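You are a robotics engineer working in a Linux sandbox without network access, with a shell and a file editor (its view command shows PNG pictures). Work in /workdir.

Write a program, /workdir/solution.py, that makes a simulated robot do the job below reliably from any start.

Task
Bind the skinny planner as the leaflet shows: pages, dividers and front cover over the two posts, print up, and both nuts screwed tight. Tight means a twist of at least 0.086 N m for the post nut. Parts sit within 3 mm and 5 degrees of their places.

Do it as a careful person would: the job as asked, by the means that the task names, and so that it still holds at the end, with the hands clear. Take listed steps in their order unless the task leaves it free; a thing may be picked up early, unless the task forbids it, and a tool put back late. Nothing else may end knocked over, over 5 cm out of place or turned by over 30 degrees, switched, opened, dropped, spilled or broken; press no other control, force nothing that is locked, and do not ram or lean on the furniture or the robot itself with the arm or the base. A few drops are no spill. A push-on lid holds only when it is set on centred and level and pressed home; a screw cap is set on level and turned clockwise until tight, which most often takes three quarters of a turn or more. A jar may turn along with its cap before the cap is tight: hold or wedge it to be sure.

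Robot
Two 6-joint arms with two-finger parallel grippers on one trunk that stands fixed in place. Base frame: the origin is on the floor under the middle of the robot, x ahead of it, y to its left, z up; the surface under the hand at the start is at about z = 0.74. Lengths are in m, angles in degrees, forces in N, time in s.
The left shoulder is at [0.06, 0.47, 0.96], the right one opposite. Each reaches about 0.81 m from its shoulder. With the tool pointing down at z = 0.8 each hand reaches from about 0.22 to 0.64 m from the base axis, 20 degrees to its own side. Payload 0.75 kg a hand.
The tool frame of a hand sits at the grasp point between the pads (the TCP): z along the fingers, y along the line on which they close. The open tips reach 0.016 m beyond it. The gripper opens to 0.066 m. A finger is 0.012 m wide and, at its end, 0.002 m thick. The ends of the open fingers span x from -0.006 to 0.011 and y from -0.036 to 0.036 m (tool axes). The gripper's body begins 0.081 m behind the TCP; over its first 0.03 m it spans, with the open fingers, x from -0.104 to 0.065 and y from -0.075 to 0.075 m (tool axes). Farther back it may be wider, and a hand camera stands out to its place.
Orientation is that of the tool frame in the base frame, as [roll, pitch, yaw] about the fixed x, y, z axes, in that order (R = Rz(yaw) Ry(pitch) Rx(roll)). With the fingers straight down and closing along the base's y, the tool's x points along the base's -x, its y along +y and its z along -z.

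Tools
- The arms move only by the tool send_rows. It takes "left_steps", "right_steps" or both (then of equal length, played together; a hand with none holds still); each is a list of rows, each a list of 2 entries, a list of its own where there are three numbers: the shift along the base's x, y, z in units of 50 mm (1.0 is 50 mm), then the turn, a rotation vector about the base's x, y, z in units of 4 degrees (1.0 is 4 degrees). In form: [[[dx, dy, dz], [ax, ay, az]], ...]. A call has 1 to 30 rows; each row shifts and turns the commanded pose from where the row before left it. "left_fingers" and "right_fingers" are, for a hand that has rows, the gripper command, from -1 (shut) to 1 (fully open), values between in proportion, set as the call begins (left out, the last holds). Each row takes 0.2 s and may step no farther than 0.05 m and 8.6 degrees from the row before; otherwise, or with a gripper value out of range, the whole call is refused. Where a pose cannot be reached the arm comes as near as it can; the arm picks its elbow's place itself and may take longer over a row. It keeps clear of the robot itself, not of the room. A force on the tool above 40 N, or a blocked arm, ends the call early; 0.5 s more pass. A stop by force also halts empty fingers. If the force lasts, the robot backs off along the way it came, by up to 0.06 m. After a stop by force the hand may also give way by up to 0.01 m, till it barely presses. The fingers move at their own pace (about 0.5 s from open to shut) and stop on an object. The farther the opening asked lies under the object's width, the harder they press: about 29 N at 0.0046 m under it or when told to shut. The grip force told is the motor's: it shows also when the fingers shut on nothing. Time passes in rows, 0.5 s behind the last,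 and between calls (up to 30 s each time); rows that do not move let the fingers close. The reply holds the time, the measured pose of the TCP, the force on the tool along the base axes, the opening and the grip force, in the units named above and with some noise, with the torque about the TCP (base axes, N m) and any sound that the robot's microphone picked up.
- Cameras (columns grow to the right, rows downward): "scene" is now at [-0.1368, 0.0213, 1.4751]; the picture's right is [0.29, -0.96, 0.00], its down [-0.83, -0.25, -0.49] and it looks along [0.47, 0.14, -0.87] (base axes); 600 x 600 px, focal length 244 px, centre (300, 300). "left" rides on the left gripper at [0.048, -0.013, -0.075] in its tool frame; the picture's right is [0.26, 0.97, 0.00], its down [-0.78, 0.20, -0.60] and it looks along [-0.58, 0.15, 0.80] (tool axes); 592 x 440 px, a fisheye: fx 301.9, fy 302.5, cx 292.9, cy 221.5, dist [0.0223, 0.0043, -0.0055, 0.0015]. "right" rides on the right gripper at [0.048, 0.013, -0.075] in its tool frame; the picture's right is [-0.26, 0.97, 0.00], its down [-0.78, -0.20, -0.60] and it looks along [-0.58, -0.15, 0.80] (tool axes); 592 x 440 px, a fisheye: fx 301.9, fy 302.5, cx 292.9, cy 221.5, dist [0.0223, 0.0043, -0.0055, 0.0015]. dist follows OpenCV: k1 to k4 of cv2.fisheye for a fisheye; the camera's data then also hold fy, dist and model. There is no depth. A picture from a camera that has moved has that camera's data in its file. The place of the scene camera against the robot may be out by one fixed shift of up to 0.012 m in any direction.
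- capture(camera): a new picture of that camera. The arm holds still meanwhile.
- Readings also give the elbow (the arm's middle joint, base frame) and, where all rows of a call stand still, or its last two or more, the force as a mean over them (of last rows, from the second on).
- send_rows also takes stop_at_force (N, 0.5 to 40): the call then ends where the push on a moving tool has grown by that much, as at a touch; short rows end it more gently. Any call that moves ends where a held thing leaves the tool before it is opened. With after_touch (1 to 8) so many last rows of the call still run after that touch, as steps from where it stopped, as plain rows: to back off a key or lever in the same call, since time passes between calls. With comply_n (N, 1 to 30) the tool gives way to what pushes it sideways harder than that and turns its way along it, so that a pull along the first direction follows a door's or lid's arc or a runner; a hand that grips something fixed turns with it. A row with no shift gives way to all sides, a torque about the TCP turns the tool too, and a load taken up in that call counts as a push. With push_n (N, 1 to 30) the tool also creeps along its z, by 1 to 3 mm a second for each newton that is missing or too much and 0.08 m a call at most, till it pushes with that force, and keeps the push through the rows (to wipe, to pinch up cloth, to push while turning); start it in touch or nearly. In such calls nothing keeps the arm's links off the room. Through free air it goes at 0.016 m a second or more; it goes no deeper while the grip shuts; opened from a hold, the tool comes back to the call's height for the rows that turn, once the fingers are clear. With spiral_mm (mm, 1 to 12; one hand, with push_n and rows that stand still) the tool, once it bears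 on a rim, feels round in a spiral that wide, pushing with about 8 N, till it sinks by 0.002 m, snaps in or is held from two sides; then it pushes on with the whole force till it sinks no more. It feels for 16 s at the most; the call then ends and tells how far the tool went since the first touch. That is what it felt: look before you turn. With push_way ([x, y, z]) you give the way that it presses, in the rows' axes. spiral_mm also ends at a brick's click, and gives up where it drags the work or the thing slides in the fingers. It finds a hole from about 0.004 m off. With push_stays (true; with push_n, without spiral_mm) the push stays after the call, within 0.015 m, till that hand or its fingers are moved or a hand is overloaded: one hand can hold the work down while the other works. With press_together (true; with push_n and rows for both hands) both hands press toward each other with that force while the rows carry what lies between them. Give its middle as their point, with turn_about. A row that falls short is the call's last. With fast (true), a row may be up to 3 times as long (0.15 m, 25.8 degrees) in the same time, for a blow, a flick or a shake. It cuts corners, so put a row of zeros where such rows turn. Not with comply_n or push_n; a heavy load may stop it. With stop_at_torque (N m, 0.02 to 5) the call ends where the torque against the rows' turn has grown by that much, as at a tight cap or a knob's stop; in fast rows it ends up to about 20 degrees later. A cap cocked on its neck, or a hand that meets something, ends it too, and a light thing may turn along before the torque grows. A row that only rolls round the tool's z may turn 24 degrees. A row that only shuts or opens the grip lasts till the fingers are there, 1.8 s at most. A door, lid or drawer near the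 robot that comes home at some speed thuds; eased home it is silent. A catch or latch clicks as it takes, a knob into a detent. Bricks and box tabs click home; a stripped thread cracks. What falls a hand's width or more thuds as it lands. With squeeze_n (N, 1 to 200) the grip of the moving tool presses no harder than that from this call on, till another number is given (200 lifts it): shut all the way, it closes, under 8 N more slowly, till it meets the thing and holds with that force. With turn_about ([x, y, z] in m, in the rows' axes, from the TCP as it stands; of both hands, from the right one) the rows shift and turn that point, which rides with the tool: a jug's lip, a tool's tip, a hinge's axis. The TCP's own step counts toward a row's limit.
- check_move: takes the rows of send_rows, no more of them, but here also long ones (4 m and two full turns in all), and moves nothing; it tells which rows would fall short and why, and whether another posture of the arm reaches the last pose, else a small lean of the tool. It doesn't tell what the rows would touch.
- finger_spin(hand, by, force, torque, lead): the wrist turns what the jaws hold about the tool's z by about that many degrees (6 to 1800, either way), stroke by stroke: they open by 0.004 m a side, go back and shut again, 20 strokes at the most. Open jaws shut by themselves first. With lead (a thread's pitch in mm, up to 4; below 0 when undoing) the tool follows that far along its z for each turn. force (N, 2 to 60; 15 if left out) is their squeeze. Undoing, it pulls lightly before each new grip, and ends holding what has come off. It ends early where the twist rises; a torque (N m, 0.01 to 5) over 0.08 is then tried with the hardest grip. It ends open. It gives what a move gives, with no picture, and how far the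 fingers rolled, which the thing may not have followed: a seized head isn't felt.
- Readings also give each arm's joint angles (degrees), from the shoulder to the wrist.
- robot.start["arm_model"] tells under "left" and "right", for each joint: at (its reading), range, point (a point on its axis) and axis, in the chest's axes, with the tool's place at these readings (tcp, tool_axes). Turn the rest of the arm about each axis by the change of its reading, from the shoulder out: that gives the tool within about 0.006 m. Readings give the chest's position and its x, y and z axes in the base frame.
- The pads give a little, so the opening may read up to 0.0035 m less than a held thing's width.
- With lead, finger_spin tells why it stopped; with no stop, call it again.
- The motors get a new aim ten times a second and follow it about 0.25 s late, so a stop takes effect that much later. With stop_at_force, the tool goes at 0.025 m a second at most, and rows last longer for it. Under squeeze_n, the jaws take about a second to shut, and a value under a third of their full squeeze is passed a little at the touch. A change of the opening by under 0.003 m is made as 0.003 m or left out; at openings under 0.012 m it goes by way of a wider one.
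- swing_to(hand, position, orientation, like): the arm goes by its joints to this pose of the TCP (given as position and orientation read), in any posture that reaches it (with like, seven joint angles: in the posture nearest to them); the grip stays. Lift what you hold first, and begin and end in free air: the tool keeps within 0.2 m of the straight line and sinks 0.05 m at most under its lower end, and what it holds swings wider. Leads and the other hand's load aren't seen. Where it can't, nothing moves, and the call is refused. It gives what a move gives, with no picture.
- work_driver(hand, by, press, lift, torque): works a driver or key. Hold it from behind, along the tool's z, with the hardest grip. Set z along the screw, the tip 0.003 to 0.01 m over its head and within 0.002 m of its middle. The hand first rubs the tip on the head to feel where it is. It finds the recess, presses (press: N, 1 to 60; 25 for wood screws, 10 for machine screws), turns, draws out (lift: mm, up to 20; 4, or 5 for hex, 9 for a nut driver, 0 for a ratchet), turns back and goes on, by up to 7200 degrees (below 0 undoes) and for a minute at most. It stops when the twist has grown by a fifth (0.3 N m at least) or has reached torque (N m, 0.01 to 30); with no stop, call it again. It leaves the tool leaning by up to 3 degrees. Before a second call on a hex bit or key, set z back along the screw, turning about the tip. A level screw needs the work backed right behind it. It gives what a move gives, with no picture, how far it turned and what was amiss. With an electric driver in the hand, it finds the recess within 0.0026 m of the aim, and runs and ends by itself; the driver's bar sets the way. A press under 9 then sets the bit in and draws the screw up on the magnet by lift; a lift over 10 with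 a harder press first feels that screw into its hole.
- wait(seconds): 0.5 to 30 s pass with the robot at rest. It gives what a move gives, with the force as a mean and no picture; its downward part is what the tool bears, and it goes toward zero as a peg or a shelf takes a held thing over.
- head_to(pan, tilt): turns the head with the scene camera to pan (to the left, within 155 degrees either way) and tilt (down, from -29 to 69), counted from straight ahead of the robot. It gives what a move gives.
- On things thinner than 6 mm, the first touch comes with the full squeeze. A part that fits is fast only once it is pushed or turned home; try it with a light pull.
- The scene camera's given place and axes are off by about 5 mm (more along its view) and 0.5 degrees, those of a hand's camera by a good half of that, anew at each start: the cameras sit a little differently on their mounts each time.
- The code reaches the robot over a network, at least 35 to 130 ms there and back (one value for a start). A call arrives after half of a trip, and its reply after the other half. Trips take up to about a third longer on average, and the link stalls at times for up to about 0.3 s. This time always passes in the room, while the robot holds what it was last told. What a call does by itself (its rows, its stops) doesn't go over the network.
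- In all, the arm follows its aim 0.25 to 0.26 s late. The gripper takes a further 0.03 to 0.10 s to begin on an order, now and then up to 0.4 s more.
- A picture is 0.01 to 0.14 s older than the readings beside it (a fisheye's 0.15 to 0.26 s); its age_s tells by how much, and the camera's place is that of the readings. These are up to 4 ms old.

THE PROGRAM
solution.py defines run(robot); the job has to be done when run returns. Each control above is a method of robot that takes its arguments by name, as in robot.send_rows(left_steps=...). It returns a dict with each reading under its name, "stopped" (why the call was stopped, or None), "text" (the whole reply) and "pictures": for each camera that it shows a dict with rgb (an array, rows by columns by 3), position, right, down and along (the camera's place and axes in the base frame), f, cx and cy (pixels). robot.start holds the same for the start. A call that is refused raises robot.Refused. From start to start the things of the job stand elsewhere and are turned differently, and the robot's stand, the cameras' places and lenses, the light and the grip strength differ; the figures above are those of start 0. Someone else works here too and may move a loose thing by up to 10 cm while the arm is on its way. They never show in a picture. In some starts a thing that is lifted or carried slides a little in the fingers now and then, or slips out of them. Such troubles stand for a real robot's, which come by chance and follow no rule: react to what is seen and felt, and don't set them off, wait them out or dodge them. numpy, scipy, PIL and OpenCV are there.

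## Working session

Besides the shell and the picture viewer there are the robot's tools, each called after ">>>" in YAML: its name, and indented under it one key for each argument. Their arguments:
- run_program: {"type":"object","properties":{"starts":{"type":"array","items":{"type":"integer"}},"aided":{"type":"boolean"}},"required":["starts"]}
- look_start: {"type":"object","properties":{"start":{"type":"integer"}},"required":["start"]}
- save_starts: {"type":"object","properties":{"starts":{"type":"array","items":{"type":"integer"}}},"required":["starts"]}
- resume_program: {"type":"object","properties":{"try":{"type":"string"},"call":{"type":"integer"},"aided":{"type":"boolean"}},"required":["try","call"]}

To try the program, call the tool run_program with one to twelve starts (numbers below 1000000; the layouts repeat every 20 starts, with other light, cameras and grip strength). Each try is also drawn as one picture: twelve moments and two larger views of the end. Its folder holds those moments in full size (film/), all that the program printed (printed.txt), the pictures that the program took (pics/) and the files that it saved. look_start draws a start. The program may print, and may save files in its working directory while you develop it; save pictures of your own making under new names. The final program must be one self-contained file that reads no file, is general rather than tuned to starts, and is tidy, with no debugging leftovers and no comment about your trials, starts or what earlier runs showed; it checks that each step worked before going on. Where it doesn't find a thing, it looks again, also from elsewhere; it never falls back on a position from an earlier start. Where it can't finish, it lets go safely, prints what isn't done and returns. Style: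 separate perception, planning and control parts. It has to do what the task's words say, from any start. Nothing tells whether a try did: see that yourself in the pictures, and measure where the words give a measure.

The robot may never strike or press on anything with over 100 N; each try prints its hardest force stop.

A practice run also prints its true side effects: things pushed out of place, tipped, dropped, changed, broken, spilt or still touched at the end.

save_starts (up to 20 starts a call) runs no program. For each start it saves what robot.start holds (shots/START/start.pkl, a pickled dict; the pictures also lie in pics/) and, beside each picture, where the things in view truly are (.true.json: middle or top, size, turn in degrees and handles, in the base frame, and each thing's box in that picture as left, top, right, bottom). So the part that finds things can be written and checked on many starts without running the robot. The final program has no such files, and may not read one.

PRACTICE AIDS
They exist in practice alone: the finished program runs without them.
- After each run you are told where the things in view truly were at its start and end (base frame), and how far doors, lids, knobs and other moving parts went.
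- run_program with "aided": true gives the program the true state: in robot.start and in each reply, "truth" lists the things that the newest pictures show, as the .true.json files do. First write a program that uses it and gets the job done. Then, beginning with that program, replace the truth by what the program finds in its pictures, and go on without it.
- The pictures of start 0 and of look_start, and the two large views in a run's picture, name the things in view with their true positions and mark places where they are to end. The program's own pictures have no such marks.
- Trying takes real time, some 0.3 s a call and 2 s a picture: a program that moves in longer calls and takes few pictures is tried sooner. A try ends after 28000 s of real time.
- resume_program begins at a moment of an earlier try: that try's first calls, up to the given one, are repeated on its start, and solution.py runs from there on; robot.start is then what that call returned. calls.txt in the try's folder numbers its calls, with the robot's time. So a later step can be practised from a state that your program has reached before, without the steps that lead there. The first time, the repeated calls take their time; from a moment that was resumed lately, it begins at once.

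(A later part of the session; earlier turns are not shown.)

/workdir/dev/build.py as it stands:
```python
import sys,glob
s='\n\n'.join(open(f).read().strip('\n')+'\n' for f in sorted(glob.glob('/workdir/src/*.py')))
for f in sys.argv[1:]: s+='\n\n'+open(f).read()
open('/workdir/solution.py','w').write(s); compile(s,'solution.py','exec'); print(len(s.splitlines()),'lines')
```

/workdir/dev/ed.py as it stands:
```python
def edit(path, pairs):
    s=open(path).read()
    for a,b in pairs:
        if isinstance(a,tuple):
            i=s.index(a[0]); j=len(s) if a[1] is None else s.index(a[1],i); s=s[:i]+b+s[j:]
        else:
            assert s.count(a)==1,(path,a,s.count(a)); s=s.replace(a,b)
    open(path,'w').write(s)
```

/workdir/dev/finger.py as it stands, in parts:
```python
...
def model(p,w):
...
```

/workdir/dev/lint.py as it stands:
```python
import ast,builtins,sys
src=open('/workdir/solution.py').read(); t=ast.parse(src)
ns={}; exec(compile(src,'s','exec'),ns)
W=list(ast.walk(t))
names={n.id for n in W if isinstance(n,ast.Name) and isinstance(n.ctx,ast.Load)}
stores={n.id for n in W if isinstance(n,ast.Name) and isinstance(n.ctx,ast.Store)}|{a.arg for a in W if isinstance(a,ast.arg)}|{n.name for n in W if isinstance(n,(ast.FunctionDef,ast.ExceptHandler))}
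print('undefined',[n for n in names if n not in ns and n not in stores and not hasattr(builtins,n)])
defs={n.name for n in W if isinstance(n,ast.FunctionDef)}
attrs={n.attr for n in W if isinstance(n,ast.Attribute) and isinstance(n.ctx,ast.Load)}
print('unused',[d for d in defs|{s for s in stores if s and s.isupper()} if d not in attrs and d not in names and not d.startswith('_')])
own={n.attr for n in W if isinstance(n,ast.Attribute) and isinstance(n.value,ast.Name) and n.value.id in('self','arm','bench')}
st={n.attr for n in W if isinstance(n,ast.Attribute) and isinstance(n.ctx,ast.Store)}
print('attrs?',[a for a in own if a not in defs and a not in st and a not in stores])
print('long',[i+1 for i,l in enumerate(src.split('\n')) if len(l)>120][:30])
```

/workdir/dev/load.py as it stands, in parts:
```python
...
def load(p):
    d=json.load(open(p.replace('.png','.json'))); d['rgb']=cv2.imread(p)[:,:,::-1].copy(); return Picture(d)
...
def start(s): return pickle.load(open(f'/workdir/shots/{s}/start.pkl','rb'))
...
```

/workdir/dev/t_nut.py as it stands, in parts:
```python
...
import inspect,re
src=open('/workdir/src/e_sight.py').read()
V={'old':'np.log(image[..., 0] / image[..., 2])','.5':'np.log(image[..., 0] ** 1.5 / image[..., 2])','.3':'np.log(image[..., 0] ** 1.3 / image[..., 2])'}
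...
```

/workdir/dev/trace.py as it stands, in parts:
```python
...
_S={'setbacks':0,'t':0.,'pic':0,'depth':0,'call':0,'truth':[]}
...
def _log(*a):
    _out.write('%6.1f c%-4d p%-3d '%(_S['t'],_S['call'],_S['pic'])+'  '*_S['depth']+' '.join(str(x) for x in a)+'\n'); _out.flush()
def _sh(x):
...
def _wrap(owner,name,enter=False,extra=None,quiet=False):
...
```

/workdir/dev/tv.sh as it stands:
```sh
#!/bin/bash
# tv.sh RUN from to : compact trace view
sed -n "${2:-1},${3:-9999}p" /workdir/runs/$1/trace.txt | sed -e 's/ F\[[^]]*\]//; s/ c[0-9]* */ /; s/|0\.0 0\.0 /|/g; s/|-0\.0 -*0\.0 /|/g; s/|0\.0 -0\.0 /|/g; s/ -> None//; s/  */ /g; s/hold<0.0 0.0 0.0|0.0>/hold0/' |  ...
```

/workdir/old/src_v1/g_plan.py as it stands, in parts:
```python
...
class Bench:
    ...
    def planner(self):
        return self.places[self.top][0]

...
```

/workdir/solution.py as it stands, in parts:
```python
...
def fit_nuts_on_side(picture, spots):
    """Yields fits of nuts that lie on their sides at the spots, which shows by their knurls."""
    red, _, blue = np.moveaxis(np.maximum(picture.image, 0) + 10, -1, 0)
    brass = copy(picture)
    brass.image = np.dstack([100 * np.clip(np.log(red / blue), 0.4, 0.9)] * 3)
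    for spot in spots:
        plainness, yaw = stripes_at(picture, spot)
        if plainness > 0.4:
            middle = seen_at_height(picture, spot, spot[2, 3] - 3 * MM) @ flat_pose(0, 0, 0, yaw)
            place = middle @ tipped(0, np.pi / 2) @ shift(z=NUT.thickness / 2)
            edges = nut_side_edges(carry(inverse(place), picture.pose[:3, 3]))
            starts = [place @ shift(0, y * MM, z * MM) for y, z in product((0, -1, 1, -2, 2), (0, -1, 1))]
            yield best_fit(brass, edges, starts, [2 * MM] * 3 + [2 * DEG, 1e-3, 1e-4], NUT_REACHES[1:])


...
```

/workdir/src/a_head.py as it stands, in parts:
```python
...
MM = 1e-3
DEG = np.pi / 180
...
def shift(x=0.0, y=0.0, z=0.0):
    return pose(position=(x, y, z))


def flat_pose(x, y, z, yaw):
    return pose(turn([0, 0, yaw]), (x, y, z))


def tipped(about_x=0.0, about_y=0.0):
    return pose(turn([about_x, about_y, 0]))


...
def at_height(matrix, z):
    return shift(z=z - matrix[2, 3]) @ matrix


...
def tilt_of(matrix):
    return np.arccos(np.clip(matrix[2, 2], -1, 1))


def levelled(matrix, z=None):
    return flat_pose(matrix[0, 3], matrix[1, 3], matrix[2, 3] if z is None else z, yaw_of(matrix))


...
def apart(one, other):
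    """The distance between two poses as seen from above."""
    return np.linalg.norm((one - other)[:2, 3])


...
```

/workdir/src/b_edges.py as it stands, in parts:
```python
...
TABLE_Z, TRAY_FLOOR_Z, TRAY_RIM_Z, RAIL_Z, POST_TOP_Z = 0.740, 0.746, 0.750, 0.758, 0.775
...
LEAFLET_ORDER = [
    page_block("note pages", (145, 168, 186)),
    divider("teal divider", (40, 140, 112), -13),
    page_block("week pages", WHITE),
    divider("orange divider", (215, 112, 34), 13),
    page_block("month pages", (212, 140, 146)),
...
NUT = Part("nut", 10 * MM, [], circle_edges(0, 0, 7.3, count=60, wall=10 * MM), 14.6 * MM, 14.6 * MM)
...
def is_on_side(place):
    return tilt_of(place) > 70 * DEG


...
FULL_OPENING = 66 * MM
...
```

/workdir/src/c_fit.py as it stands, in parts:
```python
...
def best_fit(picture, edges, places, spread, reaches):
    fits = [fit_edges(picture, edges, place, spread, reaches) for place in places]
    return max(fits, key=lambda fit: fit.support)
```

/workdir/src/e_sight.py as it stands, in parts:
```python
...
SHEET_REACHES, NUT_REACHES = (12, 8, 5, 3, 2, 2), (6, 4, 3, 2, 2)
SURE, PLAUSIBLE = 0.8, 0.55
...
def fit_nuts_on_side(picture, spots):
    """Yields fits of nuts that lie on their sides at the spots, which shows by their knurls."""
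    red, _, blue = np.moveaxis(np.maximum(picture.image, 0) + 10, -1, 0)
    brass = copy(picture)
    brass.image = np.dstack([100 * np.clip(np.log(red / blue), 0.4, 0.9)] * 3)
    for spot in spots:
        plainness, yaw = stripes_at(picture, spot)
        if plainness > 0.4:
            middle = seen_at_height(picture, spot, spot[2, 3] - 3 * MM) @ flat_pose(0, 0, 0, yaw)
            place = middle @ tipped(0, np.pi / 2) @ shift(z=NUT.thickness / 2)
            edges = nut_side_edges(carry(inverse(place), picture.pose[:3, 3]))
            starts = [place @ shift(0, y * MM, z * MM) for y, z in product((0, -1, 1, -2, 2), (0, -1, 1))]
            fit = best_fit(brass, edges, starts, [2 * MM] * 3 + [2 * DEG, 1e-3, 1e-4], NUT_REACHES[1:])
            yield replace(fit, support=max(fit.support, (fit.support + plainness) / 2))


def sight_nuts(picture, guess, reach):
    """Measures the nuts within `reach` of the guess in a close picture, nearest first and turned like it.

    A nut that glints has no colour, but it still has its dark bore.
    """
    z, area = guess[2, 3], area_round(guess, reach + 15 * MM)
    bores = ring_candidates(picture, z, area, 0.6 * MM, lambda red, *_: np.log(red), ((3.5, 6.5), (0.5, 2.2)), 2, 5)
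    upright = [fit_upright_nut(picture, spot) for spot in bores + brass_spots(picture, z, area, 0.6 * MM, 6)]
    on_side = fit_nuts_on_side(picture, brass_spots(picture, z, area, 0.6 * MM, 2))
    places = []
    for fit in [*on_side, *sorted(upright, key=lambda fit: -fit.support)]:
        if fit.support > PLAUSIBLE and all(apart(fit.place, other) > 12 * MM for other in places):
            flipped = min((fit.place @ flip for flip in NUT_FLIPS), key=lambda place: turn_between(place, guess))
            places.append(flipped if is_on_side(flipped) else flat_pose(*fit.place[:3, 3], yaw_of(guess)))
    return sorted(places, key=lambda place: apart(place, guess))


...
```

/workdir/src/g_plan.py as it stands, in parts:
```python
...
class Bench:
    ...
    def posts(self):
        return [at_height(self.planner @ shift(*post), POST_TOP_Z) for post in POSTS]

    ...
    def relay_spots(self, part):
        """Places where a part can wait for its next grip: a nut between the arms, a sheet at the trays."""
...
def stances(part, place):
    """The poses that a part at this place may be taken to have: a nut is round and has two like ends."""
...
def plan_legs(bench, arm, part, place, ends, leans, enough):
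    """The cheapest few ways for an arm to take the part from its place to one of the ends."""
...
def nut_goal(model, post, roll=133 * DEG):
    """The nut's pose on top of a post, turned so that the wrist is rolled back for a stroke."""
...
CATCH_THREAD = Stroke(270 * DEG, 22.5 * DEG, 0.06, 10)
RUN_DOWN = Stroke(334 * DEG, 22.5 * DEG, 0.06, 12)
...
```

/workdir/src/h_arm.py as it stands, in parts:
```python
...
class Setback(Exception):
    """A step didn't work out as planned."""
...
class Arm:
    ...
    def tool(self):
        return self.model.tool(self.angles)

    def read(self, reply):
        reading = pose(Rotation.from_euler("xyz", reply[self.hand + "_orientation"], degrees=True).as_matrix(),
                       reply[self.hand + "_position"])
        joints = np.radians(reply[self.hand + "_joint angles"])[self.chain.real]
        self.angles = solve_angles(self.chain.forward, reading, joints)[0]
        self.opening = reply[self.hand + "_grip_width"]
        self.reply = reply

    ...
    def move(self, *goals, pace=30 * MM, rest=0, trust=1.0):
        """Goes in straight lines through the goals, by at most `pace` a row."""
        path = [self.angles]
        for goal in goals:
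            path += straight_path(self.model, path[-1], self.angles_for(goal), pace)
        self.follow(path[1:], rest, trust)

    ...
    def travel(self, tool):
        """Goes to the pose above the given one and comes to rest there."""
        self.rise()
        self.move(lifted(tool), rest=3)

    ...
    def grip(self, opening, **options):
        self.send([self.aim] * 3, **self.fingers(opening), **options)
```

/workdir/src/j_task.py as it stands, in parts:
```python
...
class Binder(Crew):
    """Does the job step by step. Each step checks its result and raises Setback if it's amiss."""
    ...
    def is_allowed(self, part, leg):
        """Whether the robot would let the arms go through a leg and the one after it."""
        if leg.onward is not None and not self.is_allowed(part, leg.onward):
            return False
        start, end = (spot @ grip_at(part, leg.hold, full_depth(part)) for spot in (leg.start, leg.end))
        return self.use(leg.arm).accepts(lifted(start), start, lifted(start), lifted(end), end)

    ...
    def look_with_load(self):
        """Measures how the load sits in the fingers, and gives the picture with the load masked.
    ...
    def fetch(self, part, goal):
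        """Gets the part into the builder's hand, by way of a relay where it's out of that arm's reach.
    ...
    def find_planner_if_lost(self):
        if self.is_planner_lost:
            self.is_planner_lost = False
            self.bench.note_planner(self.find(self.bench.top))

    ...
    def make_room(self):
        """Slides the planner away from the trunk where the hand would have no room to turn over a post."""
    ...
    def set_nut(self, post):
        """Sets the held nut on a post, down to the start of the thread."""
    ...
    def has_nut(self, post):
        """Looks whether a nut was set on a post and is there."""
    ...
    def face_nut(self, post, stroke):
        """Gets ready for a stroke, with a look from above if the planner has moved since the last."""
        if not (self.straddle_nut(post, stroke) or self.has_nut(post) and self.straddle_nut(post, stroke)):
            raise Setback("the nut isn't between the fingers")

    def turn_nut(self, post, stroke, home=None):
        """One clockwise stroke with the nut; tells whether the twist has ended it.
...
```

```bash
cd /workdir && python - <<'E'
exec(open('dev/ed.py').read())
edit('src/e_sight.py',[
('''            fit = best_fit(brass, edges, starts, [2 * MM] * 3 + [2 * DEG, 1e-3, 1e-4], NUT_REACHES[1:])
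            yield replace(fit, support=max(fit.support, (fit.support + plainness) / 2))
''','''            yield best_fit(brass, edges, starts, [2 * MM] * 3 + [2 * DEG, 1e-3, 1e-4], NUT_REACHES[1:])
'''),
('''        if fit.support > PLAUSIBLE and all(apart(fit.place, other) > 12 * MM for other in places):
''','''        is_as_guessed = is_on_side(guess) and is_on_side(fit.place) and apart(fit.place, guess) < 25 * MM
        enough = 0.35 if is_as_guessed else PLAUSIBLE
        if fit.support > enough and all(apart(fit.place, other) > 12 * MM for other in places):
'''),
])
E
cat > dev/x13.py <<'E'
# rescue experiment: sheets let go beside the posts, one nut laid on its side
_CAP_T=2300; _CAP_S=14
_X={'lay':False,'done':set()}
_ts=Binder.thread_sheet
def _thread(b):
    part=b.load.part; k=LEAFLET_ORDER.index(part); V=int(abs(b.robot.start['left_position'][0])*1e4)%3
    if part in _X['done']: return _ts(b)
    _X['done'].add(part)
    y,yaw=[[(30,0),(32,5),(6,0),(36,-8),(28,0),(33,0)],[(5,0),(28,0),(34,0),(10,3),(38,5),(4,0)],[(38,4),(7,0),(27,-3),(30,0),(-20,10),(40,0)]][V][k]
    place=at_height(b.bench.planner@flat_pose(0,y*MM,0,yaw*DEG),POST_TOP_Z+part.thickness+9*MM)
    b.arm.travel(place@b.load.grip); b.look_with_load(); b.arm.move(place@b.load.grip,pace=5*MM,rest=2)
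    b.arm.grip(FULL_OPENING); _log('MODE let go beside posts',y,yaw)
    raise Setback('dev drop')
Binder.thread_sheet=_thread
_wrap(Binder,'draw_planner_clear',True)
_cl=Binder.choose_leg
def _choose(b,part,place,goal,visited,m):
    if part is NUT and _X['lay']:
        spots=[place] if _X['lay']==1 else b.bench.relay_spots(NUT)[3:9]
        legs=[l for arm in b.arms if arm.model.landmarks for spot in spots for l in plan_legs(b.bench,arm,NUT,place,[e@shift(z=1.5*MM)@tipped(0,s*66*DEG) for e in stances(NUT,spot) for s in (1,-1)],(30*DEG,-30*DEG),3)]
        leg=next((l for l in sorted(legs,key=lambda l:l.cost) if b.is_allowed(NUT,l)),None)
        if leg is not None:
            leg.onward=replace(leg); _log('MODE lay',_sh(leg)); return leg
        _X['lay']=False
    return _cl(b,part,place,goal,visited,m)
Binder.choose_leg=_choose
_pd=Binder.put_down
def _put(b,place):
    _pd(b,place)
    if _X['lay'] and tilt_of(place)>1: _X['lay']=False; b.lost_at[NUT]=levelled(b.bench.places[NUT].pop(0))
Binder.put_down=_put
def _fit(b,post):
    b.find_planner_if_lost(); b.make_room(); home=b.bench.posts()[post]
    if post not in _X['done']: _X['done'].add(post); _X['lay']=1
    b.fetch(NUT,nut_goal(b.builder.model,home)); b.set_nut(post); b.turn_nut(post,CATCH_THREAD)
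    for _ in range(2):
        b.face_nut(post,RUN_DOWN); b.turn_nut(post,RUN_DOWN,home)
    _S['all']=True; b.has_nut(post); _S['all']=False
Binder.fit_nut=_fit
E
python dev/build.py && python dev/lint.py && python dev/build.py dev/trace.py dev/x13.py
```

```text
2212 lines
undefined []
unused ['run']
attrs? []
long []
2370 lines
```

>>> run_program:
  starts: [521,522,525,527,529,535]
  aided: true

```text
start 521: the program ran to its end; ended at 676 s after 473 calls; force stops 0; side effects: none; picture: runs/025_start521/film.png
truly, at the start (base frame, m): back cover middle [0.439, 0.24, 0.757], turned 125.0 degrees; note page block middle [0.387, 0.571, 0.76], turned -97.0 degrees; teal tab divider middle [0.385, -0.123, 0.759], turned -87.0 degrees; week page block middle [0.377, 0.486, 0.76], turned -97.0 degrees; orange tab divider middle [0.376, 0.049, 0.759], turned -87.0 degrees; month page block middle [0.398, 0.657, 0.76], turned -97.0 degrees; striped front cover middle [0.375, -0.037, 0.759], turned -87.0 degrees; post nut middle [0.286, 0.523, 0.751], turned -22.0 degrees; post nut middle [0.287, -0.033, 0.751], turned 138.0 degrees; cover tray middle [0.36, -0.038, 0.749], turned -87.0 degrees; planner leaflet middle [0.686, 0.274, 0.873], turned -82.0 degrees; folded teal t-shirt middle [0.58, -0.355, 0.771], turned -89.0 degrees; folded teal t-shirt middle [0.59, -0.351, 0.75], turned -91.0 degrees; page tray middle [0.372, 0.573, 0.749], turned -97.0 degrees
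truly, at the end (base frame, m): back cover middle [0.432, 0.251, 0.757], turned 125.0 degrees; note page block middle [0.458, 0.212, 0.761], turned 125.0 degrees; teal tab divider middle [0.385, -0.123, 0.759], turned -87.0 degrees; week page block middle [0.377, 0.486, 0.76], turned -97.0 degrees; orange tab divider middle [0.376, 0.049, 0.759], turned -87.0 degrees; month page block middle [0.398, 0.657, 0.76], turned -97.0 degrees; striped front cover middle [0.375, -0.037, 0.759], turned -87.0 degrees; post nut middle [0.286, 0.523, 0.751], turned -22.0 degrees; post nut middle [0.287, -0.033, 0.751], turned 138.0 degrees; page tray middle [0.372, 0.573, 0.749], turned -97.0 degrees; folded teal t-shirt middle [0.58, -0.355, 0.771], turned -89.0 degrees; folded teal t-shirt middle [0.59, -0.351, 0.75], turned -91.0 degrees; cover tray middle [0.36, -0.038, 0.749], turned -87.0 degrees
Setback: dev drop.
Setback: the note pages can't be found or reached.
Setback: the note pages can't be found or reached.
Setback: the note pages can't be found or reached.
Setback: the note pages can't be found or reached.
Setback: the note pages can't be found or reached.
Setback: the note pages can't be found or reached.
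Setback: the note pages can't be found or reached.
Setback: the note pages can't be found or reached.
Setback: the note pages can't be found or reached.
Not done: the note pages not bound, the teal divider not bound, the week pages not bound, the orange divider not bound, the month pages not bound, the front cover not bound, nut 1 not tight, nut 2 not tight.

start 522: the program ran to its end; ended at 2007 s after 966 calls; force stops 0; side effects: none; picture: runs/025_start522/film.png
truly, at the start (base frame, m): back cover middle [0.419, 0.195, 0.757], turned -165.0 degrees; note page block middle [0.326, 0.487, 0.76], turned -88.0 degrees; teal tab divider middle [0.361, -0.145, 0.759], turned -93.0 degrees; week page block middle [0.329, 0.401, 0.76], turned -88.0 degrees; orange tab divider middle [0.371, 0.026, 0.759], turned -93.0 degrees; month page block middle [0.323, 0.573, 0.76], turned -88.0 degrees; striped front cover middle [0.36, -0.059, 0.759], turned -93.0 degrees; post nut middle [0.241, 0.453, 0.751], turned 52.0 degrees; post nut middle [0.255, -0.053, 0.751], turned 87.0 degrees; cover tray middle [0.345, -0.058, 0.749], turned -93.0 degrees; planner leaflet middle [0.634, 0.226, 0.873], turned -85.0 degrees; folded teal t-shirt middle [0.53, -0.405, 0.771], turned -89.0 degrees; folded teal t-shirt middle [0.54, -0.401, 0.75], turned -91.0 degrees; page tray middle [0.311, 0.486, 0.749], turned -88.0 degrees
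truly, at the end (base frame, m): back cover middle [0.32, 0.16, 0.757], turned -160.0 degrees; note page block middle [0.32, 0.159, 0.745], turned -160.0 degrees; teal tab divider middle [0.323, 0.155, 0.749], turned -160.0 degrees; week page block middle [0.32, 0.161, 0.753], turned -161.0 degrees; orange tab divider middle [0.322, 0.154, 0.757], turned -160.0 degrees; month page block middle [0.32, 0.159, 0.761], turned -160.0 degrees; striped front cover middle [0.361, 0.176, 0.758], turned -160.0 degrees; post nut middle [0.241, 0.453, 0.751], turned 52.0 degrees; post nut middle [0.255, -0.053, 0.751], turned 87.0 degrees; folded teal t-shirt middle [0.53, -0.405, 0.771], turned -89.0 degrees; folded teal t-shirt middle [0.54, -0.401, 0.75], turned -91.0 degrees; page tray middle [0.311, 0.486, 0.749], turned -88.0 degrees; cover tray middle [0.345, -0.058, 0.749], turned -93.0 degrees
Setback: dev drop.
Setback: dev drop.
Setback: dev drop.
Setback: dev drop.
Setback: dev drop.
Setback: dev drop.
Setback: the front cover can't be found or reached.
Setback: the front cover can't be found or reached.
Setback: the front cover can't be found or reached.
Setback: the front cover can't be found or reached.
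Setback: the front cover can't be found or reached.
Setback: the front cover can't be found or reached.
Setback: the front cover can't be found or reached.
Setback: the front cover can't be found or reached.
Setback: the front cover can't be found or reached.
ABORTED by dev cap

start 525: the program ran to its end; ended at 1241 s after 570 calls; force stops 0; side effects: none; picture: runs/025_start525/film.png
truly, at the start (base frame, m): back cover middle [0.462, 0.265, 0.757], turned 32.0 degrees; note page block middle [0.44, 0.489, 0.76], turned -90.0 degrees; teal tab divider middle [0.426, -0.152, 0.759], turned -95.0 degrees; week page block middle [0.44, 0.403, 0.76], turned -90.0 degrees; orange tab divider middle [0.441, 0.02, 0.759], turned -95.0 degrees; month page block middle [0.44, 0.575, 0.76], turned -90.0 degrees; striped front cover middle [0.428, -0.065, 0.759], turned -95.0 degrees; post nut middle [0.335, 0.489, 0.751], turned 90.0 degrees; post nut middle [0.324, -0.057, 0.751], turned 85.0 degrees; cover tray middle [0.413, -0.064, 0.749], turned -95.0 degrees; planner leaflet middle [0.734, 0.23, 0.873], turned -87.0 degrees; page tray middle [0.425, 0.489, 0.749], turned -90.0 degrees
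truly, at the end (base frame, m): back cover middle [0.516, 0.299, 0.757], turned 52.0 degrees; orange tab divider middle [0.511, 0.304, 0.757], turned 53.0 degrees; month page block middle [0.516, 0.3, 0.761], turned 52.0 degrees; striped front cover middle [0.483, 0.258, 0.753], turned 52.0 degrees; post nut middle [0.335, 0.489, 0.751], turned 90.0 degrees; post nut middle [0.324, -0.057, 0.751], turned 85.0 degrees; page tray middle [0.425, 0.49, 0.749], turned -90.0 degrees; planner leaflet middle [0.734, 0.23, 0.873], turned -87.0 degrees; cover tray middle [0.413, -0.064, 0.749], turned -95.0 degrees; folded teal t-shirt middle [0.63, -0.405, 0.771], turned -89.0 degrees; folded teal t-shirt middle [0.64, -0.401, 0.75], turned -91.0 degrees
Setback: dev drop.
Setback: dev drop.
Setback: dev drop.
Setback: dev drop.
Setback: dev drop.
Setback: dev drop.
Setback: the fingers didn't get down round the front cover.
Setback: the fingers didn't get down round the front cover.
Setback: the fingers didn't get down round the front cover.
Setback: the fingers didn't get down round the front cover.
Setback: the fingers didn't get down round the front cover.
Setback: the fingers didn't get down round the front cover.
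Setback: the fingers didn't get down round the front cover.
Setback: the fingers didn't get down round the front cover.
Setback: the fingers didn't get down round the front cover.
ABORTED by dev cap

start 527: the program ran to its end; ended at 1155 s after 572 calls; force stops 0; side effects: pl front is still touched; picture: runs/025_start527/film.png
truly, at the start (base frame, m): back cover middle [0.446, 0.244, 0.757], turned -100.0 degrees; note page block middle [0.41, 0.509, 0.76], turned -87.0 degrees; teal tab divider middle [0.385, -0.057, 0.759], turned -95.0 degrees; week page block middle [0.413, 0.424, 0.76], turned -87.0 degrees; orange tab divider middle [0.401, 0.114, 0.759], turned -95.0 degrees; month page block middle [0.406, 0.595, 0.76], turned -87.0 degrees; striped front cover middle [0.388, 0.029, 0.759], turned -95.0 degrees; post nut middle [0.313, 0.419, 0.751], turned 38.0 degrees; post nut middle [0.283, 0.039, 0.751], turned 85.0 degrees; cover tray middle [0.373, 0.031, 0.749], turned -95.0 degrees; page tray middle [0.395, 0.509, 0.749], turned -87.0 degrees; planner leaflet middle [0.657, 0.283, 0.873], turned -89.0 degrees
truly, at the end (base frame, m): back cover middle [0.475, 0.118, 0.757], turned -103.0 degrees; teal tab divider middle [0.481, 0.117, 0.749], turned -103.0 degrees; week page block middle [0.474, 0.118, 0.753], turned -103.0 degrees; orange tab divider middle [0.479, 0.116, 0.757], turned -103.0 degrees; month page block middle [0.475, 0.116, 0.761], turned -103.0 degrees; striped front cover middle [0.519, 0.176, 0.813], turned -103.0 degrees; post nut middle [0.28, 0.003, 0.751], turned 75.0 degrees; planner leaflet middle [0.657, 0.283, 0.873], turned -89.0 degrees; cover tray middle [0.366, -0.019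, 0.749], turned -104.0 degrees; page tray middle [0.395, 0.509, 0.749], turned -87.0 degrees; folded teal t-shirt middle [0.58, -0.355, 0.771], turned -89.0 degrees; folded teal t-shirt middle [0.59, -0.351, 0.75], turned -91.0 degrees
Setback: dev drop.
Setback: dev drop.
Setback: the fingers didn't get down round the teal divider.
Setback: dev drop.
Setback: dev drop.
Setback: dev drop.
Setback: dev drop.
Setback: the fingers didn't get down round the front cover.
Setback: the fingers didn't get down round the front cover.
Setback: the fingers didn't get down round the front cover.
Setback: the fingers didn't get down round the front cover.
Setback: the fingers didn't get down round the front cover.
Setback: the fingers didn't get down round the front cover.
Setback: the front cover didn't go onto the posts.
Setback: the front cover didn't go onto the posts.
ABORTED by dev cap

start 529: the program ran to its end; ended at 1359 s after 823 calls; force stops 0; side effects: none; picture: runs/025_start529/film.png
truly, at the start (base frame, m): back cover middle [0.38, 0.185, 0.757], turned -117.0 degrees; note page block middle [0.391, 0.454, 0.76], turned -90.0 degrees; teal tab divider middle [0.41, -0.107, 0.759], turned -90.0 degrees; week page block middle [0.391, 0.368, 0.76], turned -90.0 degrees; orange tab divider middle [0.411, 0.065, 0.759], turned -90.0 degrees; month page block middle [0.391, 0.54, 0.76], turned -90.0 degrees; striped front cover middle [0.405, -0.021, 0.759], turned -90.0 degrees; post nut middle [0.271, 0.42, 0.751], turned -90.0 degrees; post nut middle [0.3, -0.02, 0.751], turned 90.0 degrees; cover tray middle [0.39, -0.021, 0.749], turned -90.0 degrees; page tray middle [0.376, 0.454, 0.749], turned -90.0 degrees; planner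 leaflet middle [0.66, 0.222, 0.873], turned -85.0 degrees
truly, at the end (base frame, m): back cover middle [0.384, 0.209, 0.757], turned -120.0 degrees; note page block middle [0.398, 0.2, 0.763], turned -120.0 degrees; teal tab divider middle [0.41, -0.107, 0.759], turned -90.0 degrees; week page block middle [0.391, 0.368, 0.76], turned -90.0 degrees; orange tab divider middle [0.411, 0.065, 0.759], turned -90.0 degrees; month page block middle [0.391, 0.54, 0.76], turned -90.0 degrees; striped front cover middle [0.405, -0.021, 0.759], turned -90.0 degrees; post nut middle [0.271, 0.42, 0.751], turned -90.0 degrees; post nut middle [0.3, -0.02, 0.751], turned 90.0 degrees; page tray middle [0.376, 0.454, 0.749], turned -90.0 degrees; folded teal t-shirt middle [0.58, -0.405, 0.771], turned -89.0 degrees; folded teal t-shirt middle [0.59, -0.401, 0.75], turned -91.0 degrees; planner leaflet middle [0.66, 0.222, 0.873], turned -85.0 degrees
Setback: dev drop.
Setback: the fingers didn't close on the note pages.
Setback: the note pages can't be found or reached.
Setback: the note pages can't be found or reached.
Setback: the note pages can't be found or reached.
Setback: the note pages can't be found or reached.
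Setback: the note pages can't be found or reached.
Setback: the note pages can't be found or reached.
Setback: the note pages can't be found or reached.
Setback: the note pages can't be found or reached.
Not done: the note pages not bound, the teal divider not bound, the week pages not bound, the orange divider not bound, the month pages not bound, the front cover not bound, nut 1 not tight, nut 2 not tight.

start 535: the program ran to its end; ended at 1314 s after 670 calls; force stops 0; side effects: none; picture: runs/025_start535/film.png
truly, at the start (base frame, m): back cover middle [0.366, 0.223, 0.757], turned -94.0 degrees; note page block middle [0.354, 0.507, 0.76], turned -89.0 degrees; teal tab divider middle [0.364, -0.134, 0.759], turned -91.0 degrees; week page block middle [0.356, 0.421, 0.76], turned -89.0 degrees; orange tab divider middle [0.366, 0.038, 0.759], turned -91.0 degrees; month page block middle [0.352, 0.593, 0.76], turned -89.0 degrees; striped front cover middle [0.36, -0.048, 0.759], turned -91.0 degrees; post nut middle [0.246, 0.426, 0.751], turned 0.0 degrees; post nut middle [0.241, -0.066, 0.751], turned 13.0 degrees; cover tray middle [0.345, -0.047, 0.749], turned -91.0 degrees; planner leaflet middle [0.626, 0.237, 0.873], turned -96.0 degrees; page tray middle [0.339, 0.507, 0.749], turned -89.0 degrees; folded teal t-shirt middle [0.53, -0.404, 0.771], turned -89.0 degrees; folded teal t-shirt middle [0.54, -0.4, 0.75], turned -91.0 degrees
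truly, at the end (base frame, m): back cover middle [0.375, 0.111, 0.757], turned -92.0 degrees; note page block middle [0.375, 0.11, 0.745], turned -92.0 degrees; teal tab divider middle [0.38, 0.11, 0.749], turned -92.0 degrees; week page block middle [0.375, 0.11, 0.753], turned -92.0 degrees; orange tab divider middle [0.38, 0.11, 0.757], turned -92.0 degrees; month page block middle [0.356, 0.418, 0.76], turned -89.0 degrees; striped front cover middle [0.356, 0.418, 0.764], turned -89.0 degrees; post nut middle [0.246, 0.426, 0.751], turned 0.0 degrees; post nut middle [0.241, -0.081, 0.751], turned 10.0 degrees; page tray middle [0.339, 0.507, 0.749], turned -89.0 degrees; folded teal t-shirt middle [0.53, -0.404, 0.771], turned -89.0 degrees; folded teal t-shirt middle [0.54, -0.4, 0.75], turned -91.0 degrees; cover tray middle [0.344, -0.068, 0.749], turned -92.0 degrees
Setback: dev drop.
Setback: the left arm fell short (stopped in row 5 (left hand): the held thing left the tool; the commanded pose is now the measured one).
Setback: dev drop.
Setback: dev drop.
Setback: dev drop.
Setback: dev drop.
Setback: the fingers didn't get down round the month pages.
Setback: the left arm fell short (stopped in row 6 (left hand): the held thing left the tool; the commanded pose is now the measured one).
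Setback: the fingers didn't get down round the month pages.
Setback: the fingers didn't get down round the month pages.
Setback: the left arm fell short (stopped in row 5 (left hand): the held thing left the tool; the commanded pose is now the measured one).
Setback: dev drop.
Setback: the fingers didn't close on the front cover.
Setback: the front cover didn't go onto the posts.
Setback: the month pages can't be found.
ABORTED by dev cap
```

```bash
cd /workdir; cat > dev/ev.sh <<'E'
#!/bin/bash
# ev.sh RUN width : main events
/workdir/dev/tv.sh $1 1 99999 ${2:-150} | sed -n '/MODE/,$p' | grep "MODE\|TRUE\|draw_pl\|= drag\|= pick\|! pick\|note_if_bound\|PRINT" | grep -v "dev drop" | sed -e 's/leg [0-9.]* //; s/ tool.*//; s/PRINT Setback: //'
E
chmod +x dev/ev.sh; for s in 521 529; do echo == $s; dev/tv.sh 025_start$s 1 999 210 | sed -n '/MODE/,$p' | grep -v "spot_tray\|> overview\|= overview\|look_with\|dev drop" | head -22; done
```

```text
== 521
 131.2 p38 MODE let go beside posts 30 0
 134.7 p38 > bind_sheet note pages
 141.5 p39 TRUE notepage(458,213,763|215,t49)
 141.5 p39 = spot_sheets note pages 0.763 [0.2442, 0.6442, 0.00889, 0.4089] 0.55 True -> [] 
 141.5 p39 > draw_planner_clear 
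 161.0 p39 = drag back cover leg 0.0 left hold<-1.3 -11.3 0.0|115.4> <428.7 233.0 743.0|-145.4>-><406.2 271.9 743.0|-145.4> DRAG -> <406.2 271.9 743.0|-145.4> toolT<402.6 281.5 821.8|0.3 -0.9 -31.0> w66.1 
 163.9 p40 TRUE backcove(432,251,757|215,t0) notepage(458,212,761|215,t42)
 163.9 p41 = spot_sheets note pages 0.763 [0.2442, 0.6442, 0.00889, 0.4089] 0.55 True -> [] 
 167.2 p42 = spot_sheets note pages 0.763 [0.12, 0.62, -0.45, 0.85] 0.55 True -> [] 
 170.6 p44 = spot_sheets note pages 0.763 [0.14, 0.54, 0.05, 0.45] 0.55 True -> [] 
 177.6 p46 = spot_sheets note pages 0.763 [0.14, 0.54, -0.2, 0.2] 0.55 True -> [] 
 184.5 p48 = spot_sheets note pages 0.763 [0.14, 0.54, 0.3, 0.7] 0.55 True -> [] 
 189.8 p49 = spot_sheets note pages 0.763 [0.14, 0.54, -0.45, -0.05] 0.55 True -> [] 
 196.1 p51 = spot_sheets note pages 0.763 [0.14, 0.54, 0.5, 0.9] 0.55 True -> [] 
 201.6 p53 = spot_sheets note pages 0.763 [0.26, 0.66, 0.05, 0.45] 0.55 True -> [] 
 205.3 p55 = spot_sheets note pages 0.763 [0.26, 0.66, 0.3, 0.7] 0.55 True -> [] 
 211.1 p57 = spot_sheets note pages 0.763 [0.26, 0.66, -0.45, -0.05] 0.55 True -> [] 
 217.7 p58 = spot_sheets note pages 0.763 [0.26, 0.66, 0.5, 0.9] 0.55 True -> [] 
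 217.7 p58 ! bind_sheet Setback the note pages can't be found or reached
 217.7 p58 PRINT Setback: the note pages can't be found or reached.
 217.7 p58 > bind_sheet note pages
 221.8 p59 = spot_sheets note pages 0.763 [0.12, 0.62, -0.45, 0.85] 0.55 True -> [] 
== 529
 123.3 p46 MODE let go beside posts 5 0
 126.8 p46 > bind_sheet note pages
 129.6 p47 TRUE notepage(387,187,765|-27,t47)
 129.6 p48 = spot_sheets note pages 0.763 [0.1853, 0.5853, -0.006538, 0.3935] 0.55 True -> [<387.1 190.3 763.0|-26.3>] (2s cpu)
 134.6 p50 = sight_sheet note pages <387.1 190.3 763.0|-26.3> -> fit 0.98 <383.8 189.5 767.6|46.8 -0.0 -26.4> (2s cpu)
 134.6 p50 = choose_leg note pages <383.8 189.5 767.6|46.8 -0.0 -26.4> <378.5 189.1 780.0|-26.5> [] False -> leg 4.2 left hold<0.0 0.0 0.0|0.0 7.5 180.0> <383.8 189.5 767.6|46.8 -0.0 -26.4>-><378.5 189.1 780.0|
 157.4 p52 = sight_sheet note pages <383.8 189.5 767.6|46.8 -0.0 -26.4> -> fit 0.97 <384.3 188.0 768.6|46.4 -0.2 -26.5> 
 168.7 p52 ! pick Setback the fingers didn't close on the note pages
 168.7 p52 ! bind_sheet Setback the fingers didn't close on the note pages
 168.7 p52 PRINT Setback: the fingers didn't close on the note pages.
 174.0 p52 > bind_sheet note pages
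 174.0 p52 = choose_leg note pages <384.3 188.0 768.6|46.4 -0.2 -26.5> <378.5 189.1 780.0|-26.5> [] False -> leg 2.8 left hold0 <384.3 188.0 768.6|46.4 -0.2 -26.5>-><378.5 189.1 780.0|-26.5> last (10s cpu)
 192.3 p53 TRUE backcove(384,209,757|-30,t0) notepage(398,200,763|-30,t40)
 192.3 p54 = sight_sheet note pages <384.3 188.0 768.6|46.4 -0.2 -26.5> (3s cpu)
 198.3 p56 = spot_sheets note pages 0.763 [0.1843, 0.5843, -0.01196, 0.388] 0.55 True -> [<397.1 203.4 763.0|-26.7>] 
 202.9 p58 = sight_sheet note pages <397.1 203.4 763.0|-26.7> (3s cpu)
 209.2 p59 = spot_sheets note pages 0.763 [0.12, 0.62, -0.45, 0.85] 0.55 True -> [<396.8 204.4 763.0|-27.4>] (2s cpu)
 213.9 p60 = spot_sheets note pages 0.763 [0.1968, 0.5968, 0.004375, 0.4044] 0.55 True -> [<395.9 202.8 763.0|-28.9>] 
 218.3 p62 = sight_sheet note pages <395.9 202.8 763.0|-28.9> (3s cpu)
 224.2 p64 = spot_sheets note pages 0.763 [0.14, 0.54, 0.05, 0.45] 0.55 True -> [<396.9 202.4 763.0|-29.3>, <379.8 216.2 763.0|149.4>] 
 229.1 p66 = sight_sheet note pages <396.9 202.4 763.0|-29.3> -> fit 0.55 <386.6 212.3 761.1|0.7 0.3 150.7> (3s cpu)
 229.1 p66 = choose_leg note pages <387.0 211.9 762.1|150.7> <378.5 189.1 780.0|-26.5> [] False -> leg 0.6 left hold<0.0 0.0 0.0|180.0> <387.0 211.9 762.1|150.7>-><378.5 189.1 780.0|-26.5> last 
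```

```bash
cd /workdir && for s in 522 525; do echo == $s; dev/ev.sh 025_start$s 260 | sed -e 's/ [0-9.]* p/p/; s/hold<[^>]*>//' | cut -c1-170 | head -52; done
```

```text
== 522
p44 MODE let go beside posts 30 0
p45 TRUE notepage(448,203,764|-75,t55)
p46 > draw_planner_clear 
p46 = drag back cover left  <411.4 190.4 743.0|-76.0>-><366.4 190.4 743.0|-76.0> DRAG -> <366.4 190.4 743.0|-76.0>
p47 TRUE backcove(381,196,757|-74,t0) notepage(442,205,744|-85,t2)
p51 = pick note pages left hold0 <434.6 199.4 747.3|-2.7 -0.4 -85.6>-><411.4 190.4 780.0|-76.0> last
p52 TRUE backcove(385,196,757|-73,t0) notepage(298,148,805|-74,t1)
p53 TRUE notepage(383,197,772|-73,t1)
p55 TRUE notepage(384,197,745|-73,t0)
p56 = note_if_bound note pages <377.0 192.1 748.9|-0.2 0.1 -73.9> -> True 
p58 = pick teal divider right hold0 <353.1 -151.9 761.2|-4.4>-><280.0 27.7 759.0|-0.0 -9.9 -4.3> relay
p59 TRUE tealtab(282,33,813|-3,t9)
p60 TRUE tealtab(288,36,759|-4,t10)
p60 = pick teal divider left hold0 <273.5 31.5 761.4|-0.8 -10.2 -4.1>-><377.0 192.1 778.0|-73.9> last
p61 TRUE tealtab(416,204,807|-68,t1)
p61 MODE let go beside posts 32 5
p62 TRUE tealtab(421,202,760|-73,t44)
p62 > draw_planner_clear 
p62 = drag note pages left  <377.0 192.1 748.0|-73.9>-><338.0 169.6 748.0|-73.9> DRAG -> <338.0 169.6 748.0|-73.9>
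p63 TRUE backcove(356,180,757|-71,t0) notepage(355,179,745|-71,t0) tealtab(419,200,741|-77,t0)
p68 = pick teal divider left hold0 <411.3 199.8 743.8|-0.5 -0.0 -77.6>-><377.0 192.1 778.0|-73.9> last
p69 TRUE tealtab(272,121,803|-74,t1)
p71 TRUE tealtab(356,176,769|-71,t1)
p73 TRUE tealtab(358,175,749|-71,t0)
p73 = note_if_bound teal divider <349.6 175.3 751.9|-0.6 -0.0 -71.9> -> True 
p75 = pick week pages left hold0 <323.2 397.1 763.1|1.4>-><349.6 175.3 780.0|-71.9> last
p76 TRUE weekpage(362,185,798|-71,t1)
p77 MODE let go beside posts 6 0
p78 TRUE weekpage(360,180,769|-71,t35)
p83 = pick week pages left hold0 <351.9 174.4 772.1|33.9 -0.1 -71.7>-><349.6 175.3 780.0|-71.9> last
p84 TRUE backcove(358,182,757|-72,t0) notepage(358,180,745|-71,t0) tealtab(361,176,749|-72,t0) weekpage(284,131,795|-71,t1)
p86 TRUE weekpage(357,182,772|-71,t1)
p87 TRUE weekpage(358,183,753|-72,t0)
p88 = note_if_bound week pages <350.8 177.9 756.9|-0.2 -0.0 -72.8> -> True 
p90 = pick orange divider left hold0 <357.0 21.6 761.5|-3.4>-><350.8 177.9 778.0|-72.8> last
p91 TRUE orantab(394,186,811|-81,t1)
p91 MODE let go beside posts 36 -8
p92 TRUE orantab(407,192,750|-72,t19)
p97 = pick orange divider left hold0 <397.9 193.1 751.8|-18.8 0.3 -72.8>-><350.8 177.9 778.0|-72.8> last
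p98 TRUE orantab(287,127,804|-72,t1)
p100 TRUE notepage(356,182,745|-71,t0) tealtab(359,178,749|-71,t0) orantab(357,179,769|-71,t1)
p102 TRUE orantab(359,177,757|-71,t0)
p103 = note_if_bound orange divider <349.9 178.2 759.9|-72.0> -> True 
p105 = pick month pages left hold0 <318.2 569.3 763.4|1.4>-><349.9 178.2 780.0|-72.0> last
p106 TRUE montpage(384,198,797|-72,t1)
p106 MODE let go beside posts 28 0
p107 TRUE montpage(392,191,762|-71,t45)
p108 > draw_planner_clear 
p108 = drag orange divider left  <349.9 178.2 759.0|-72.0>-><311.0 155.7 759.0|-72.0> DRAG -> <311.0 155.7 759.0|-72.0>
p109 TRUE backcove(324,161,757|-70,t0) notepage(324,160,745|-70,t0) tealtab(326,156,749|-70,t0) weekpage(323,162,753|-71,t0) orantab(325,155,757|-70,t0) montpage(400,191,
p111 = pick month pages left hold0 <392.7 186.4 745.1|-0.2 0.0 -73.7>-><349.9 178.2 780.0|-72.0> last
p112 TRUE montpage(386,169,804|-71,t0)
== 525
p38 MODE let go beside posts 38 4
p39 TRUE notepage(420,236,744|120,t3)
p42 = pick note pages left  <428.4 240.5 748.4|-3.5 -0.1 120.5>-><470.8 269.7 780.0|122.3> last
p43 TRUE notepage(399,197,800|122,t0)
p44 TRUE notepage(460,265,771|122,t0)
p46 TRUE notepage(462,266,745|121,t0)
p47 = note_if_bound note pages <470.6 270.6 749.0|0.4 0.2 121.7> -> True 
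p49 = pick teal divider right hold0 <419.1 -155.2 761.1|-5.4>-><349.8 25.0 760.7|0.0 6.6 174.6> relay
p50 TRUE tealtab(346,29,809|175,t7)
p52 TRUE tealtab(346,29,759|175,t6)
p55 = pick teal divider left  <362.1 32.1 763.9|-0.1 5.8 175.8>-><470.6 270.6 778.0|121.7> last
p56 TRUE tealtab(448,267,815|121,t1)
p56 MODE let go beside posts 7 0
p57 TRUE tealtab(457,270,749|122,t0)
p61 = note_if_bound teal divider <469.0 270.3 751.9|-0.1 0.3 122.2> -> True 
p62 = pick week pages left hold0 <447.2 408.1 763.2|0.3>-><469.0 270.3 780.0|122.2> last
p63 TRUE weekpage(436,250,802|119,t1)
p64 MODE let go beside posts 27 -3
p65 TRUE weekpage(430,249,762|122,t48)
p68 > draw_planner_clear 
p68 = drag teal divider left  <469.0 270.3 751.0|122.2>-><507.9 292.8 751.0|122.2> DRAG -> <507.9 292.8 751.0|122.2>
p69 TRUE backcove(497,282,757|122,t0) notepage(498,282,745|122,t0) tealtab(495,287,749|122,t0) weekpage(430,250,742|117,t0)
p72 = pick week pages left  <439.3 254.4 746.4|0.2 0.0 117.1>-><469.0 270.3 780.0|122.2> last
p73 TRUE weekpage(438,220,799|123,t0)
p74 TRUE weekpage(495,282,771|123,t0)
p75 TRUE weekpage(495,284,753|123,t0)
p76 = note_if_bound week pages <503.4 289.3 756.5|0.4 -0.2 123.3> -> True 
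p79 = pick orange divider left  <446.6 27.3 761.2|-6.2>-><503.4 289.3 778.0|123.3> last
p80 TRUE orantab(463,273,815|123,t1)
p80 MODE let go beside posts 30 0
p81 TRUE orantab(464,266,761|122,t45)
p85 > draw_planner_clear 
p85 = drag week pages left  <503.4 289.3 756.0|123.3>-><525.9 328.3 756.0|123.3> DRAG -> <525.9 328.3 756.0|123.3>
p86 TRUE backcove(516,298,757|140,t0) notepage(517,298,745|141,t0) tealtab(513,301,749|141,t0) weekpage(516,299,753|141,t0) orantab(454,256,741|130,t0)
p88 = pick orange divider left  <464.9 257.5 743.4|0.1 0.2 130.2>-><503.4 289.3 778.0|123.3> last
p89 TRUE orantab(461,255,804|123,t2)
p91 TRUE orantab(563,353,797|141,t1)
p93 TRUE orantab(471,218,804|140,t1)
p95 TRUE orantab(510,302,771|141,t1)
p97 TRUE orantab(513,301,757|141,t0)
p97 = note_if_bound orange divider <524.3 303.9 759.6|141.4> -> True 
p99 = pick month pages left hold0 <444.2 580.3 762.8|0.3>-><524.3 303.9 780.0|141.4> last
p100 TRUE montpage(530,313,799|151,t1)
p100 MODE let go beside posts -20 10
p101 TRUE montpage(528,313,761|151,t0)
p105 = pick month pages left  <535.2 319.1 763.2|151.5>-><524.3 303.9 780.0|141.4> last
p106 TRUE montpage(481,214,800|141,t1)
p107 TRUE montpage(514,297,771|141,t1)
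p109 TRUE montpage(516,299,761|141,t0)
p110 = note_if_bound month pages <523.7 305.0 763.4|141.6> -> True 
p112 = pick front cover right hold0 <427.0 -69.7 761.0|-5.4>-><349.8 25.0 755.9|0.0 6.7 174.6> relay
p113 TRUE strifron(350,28,814|175,t6)
```

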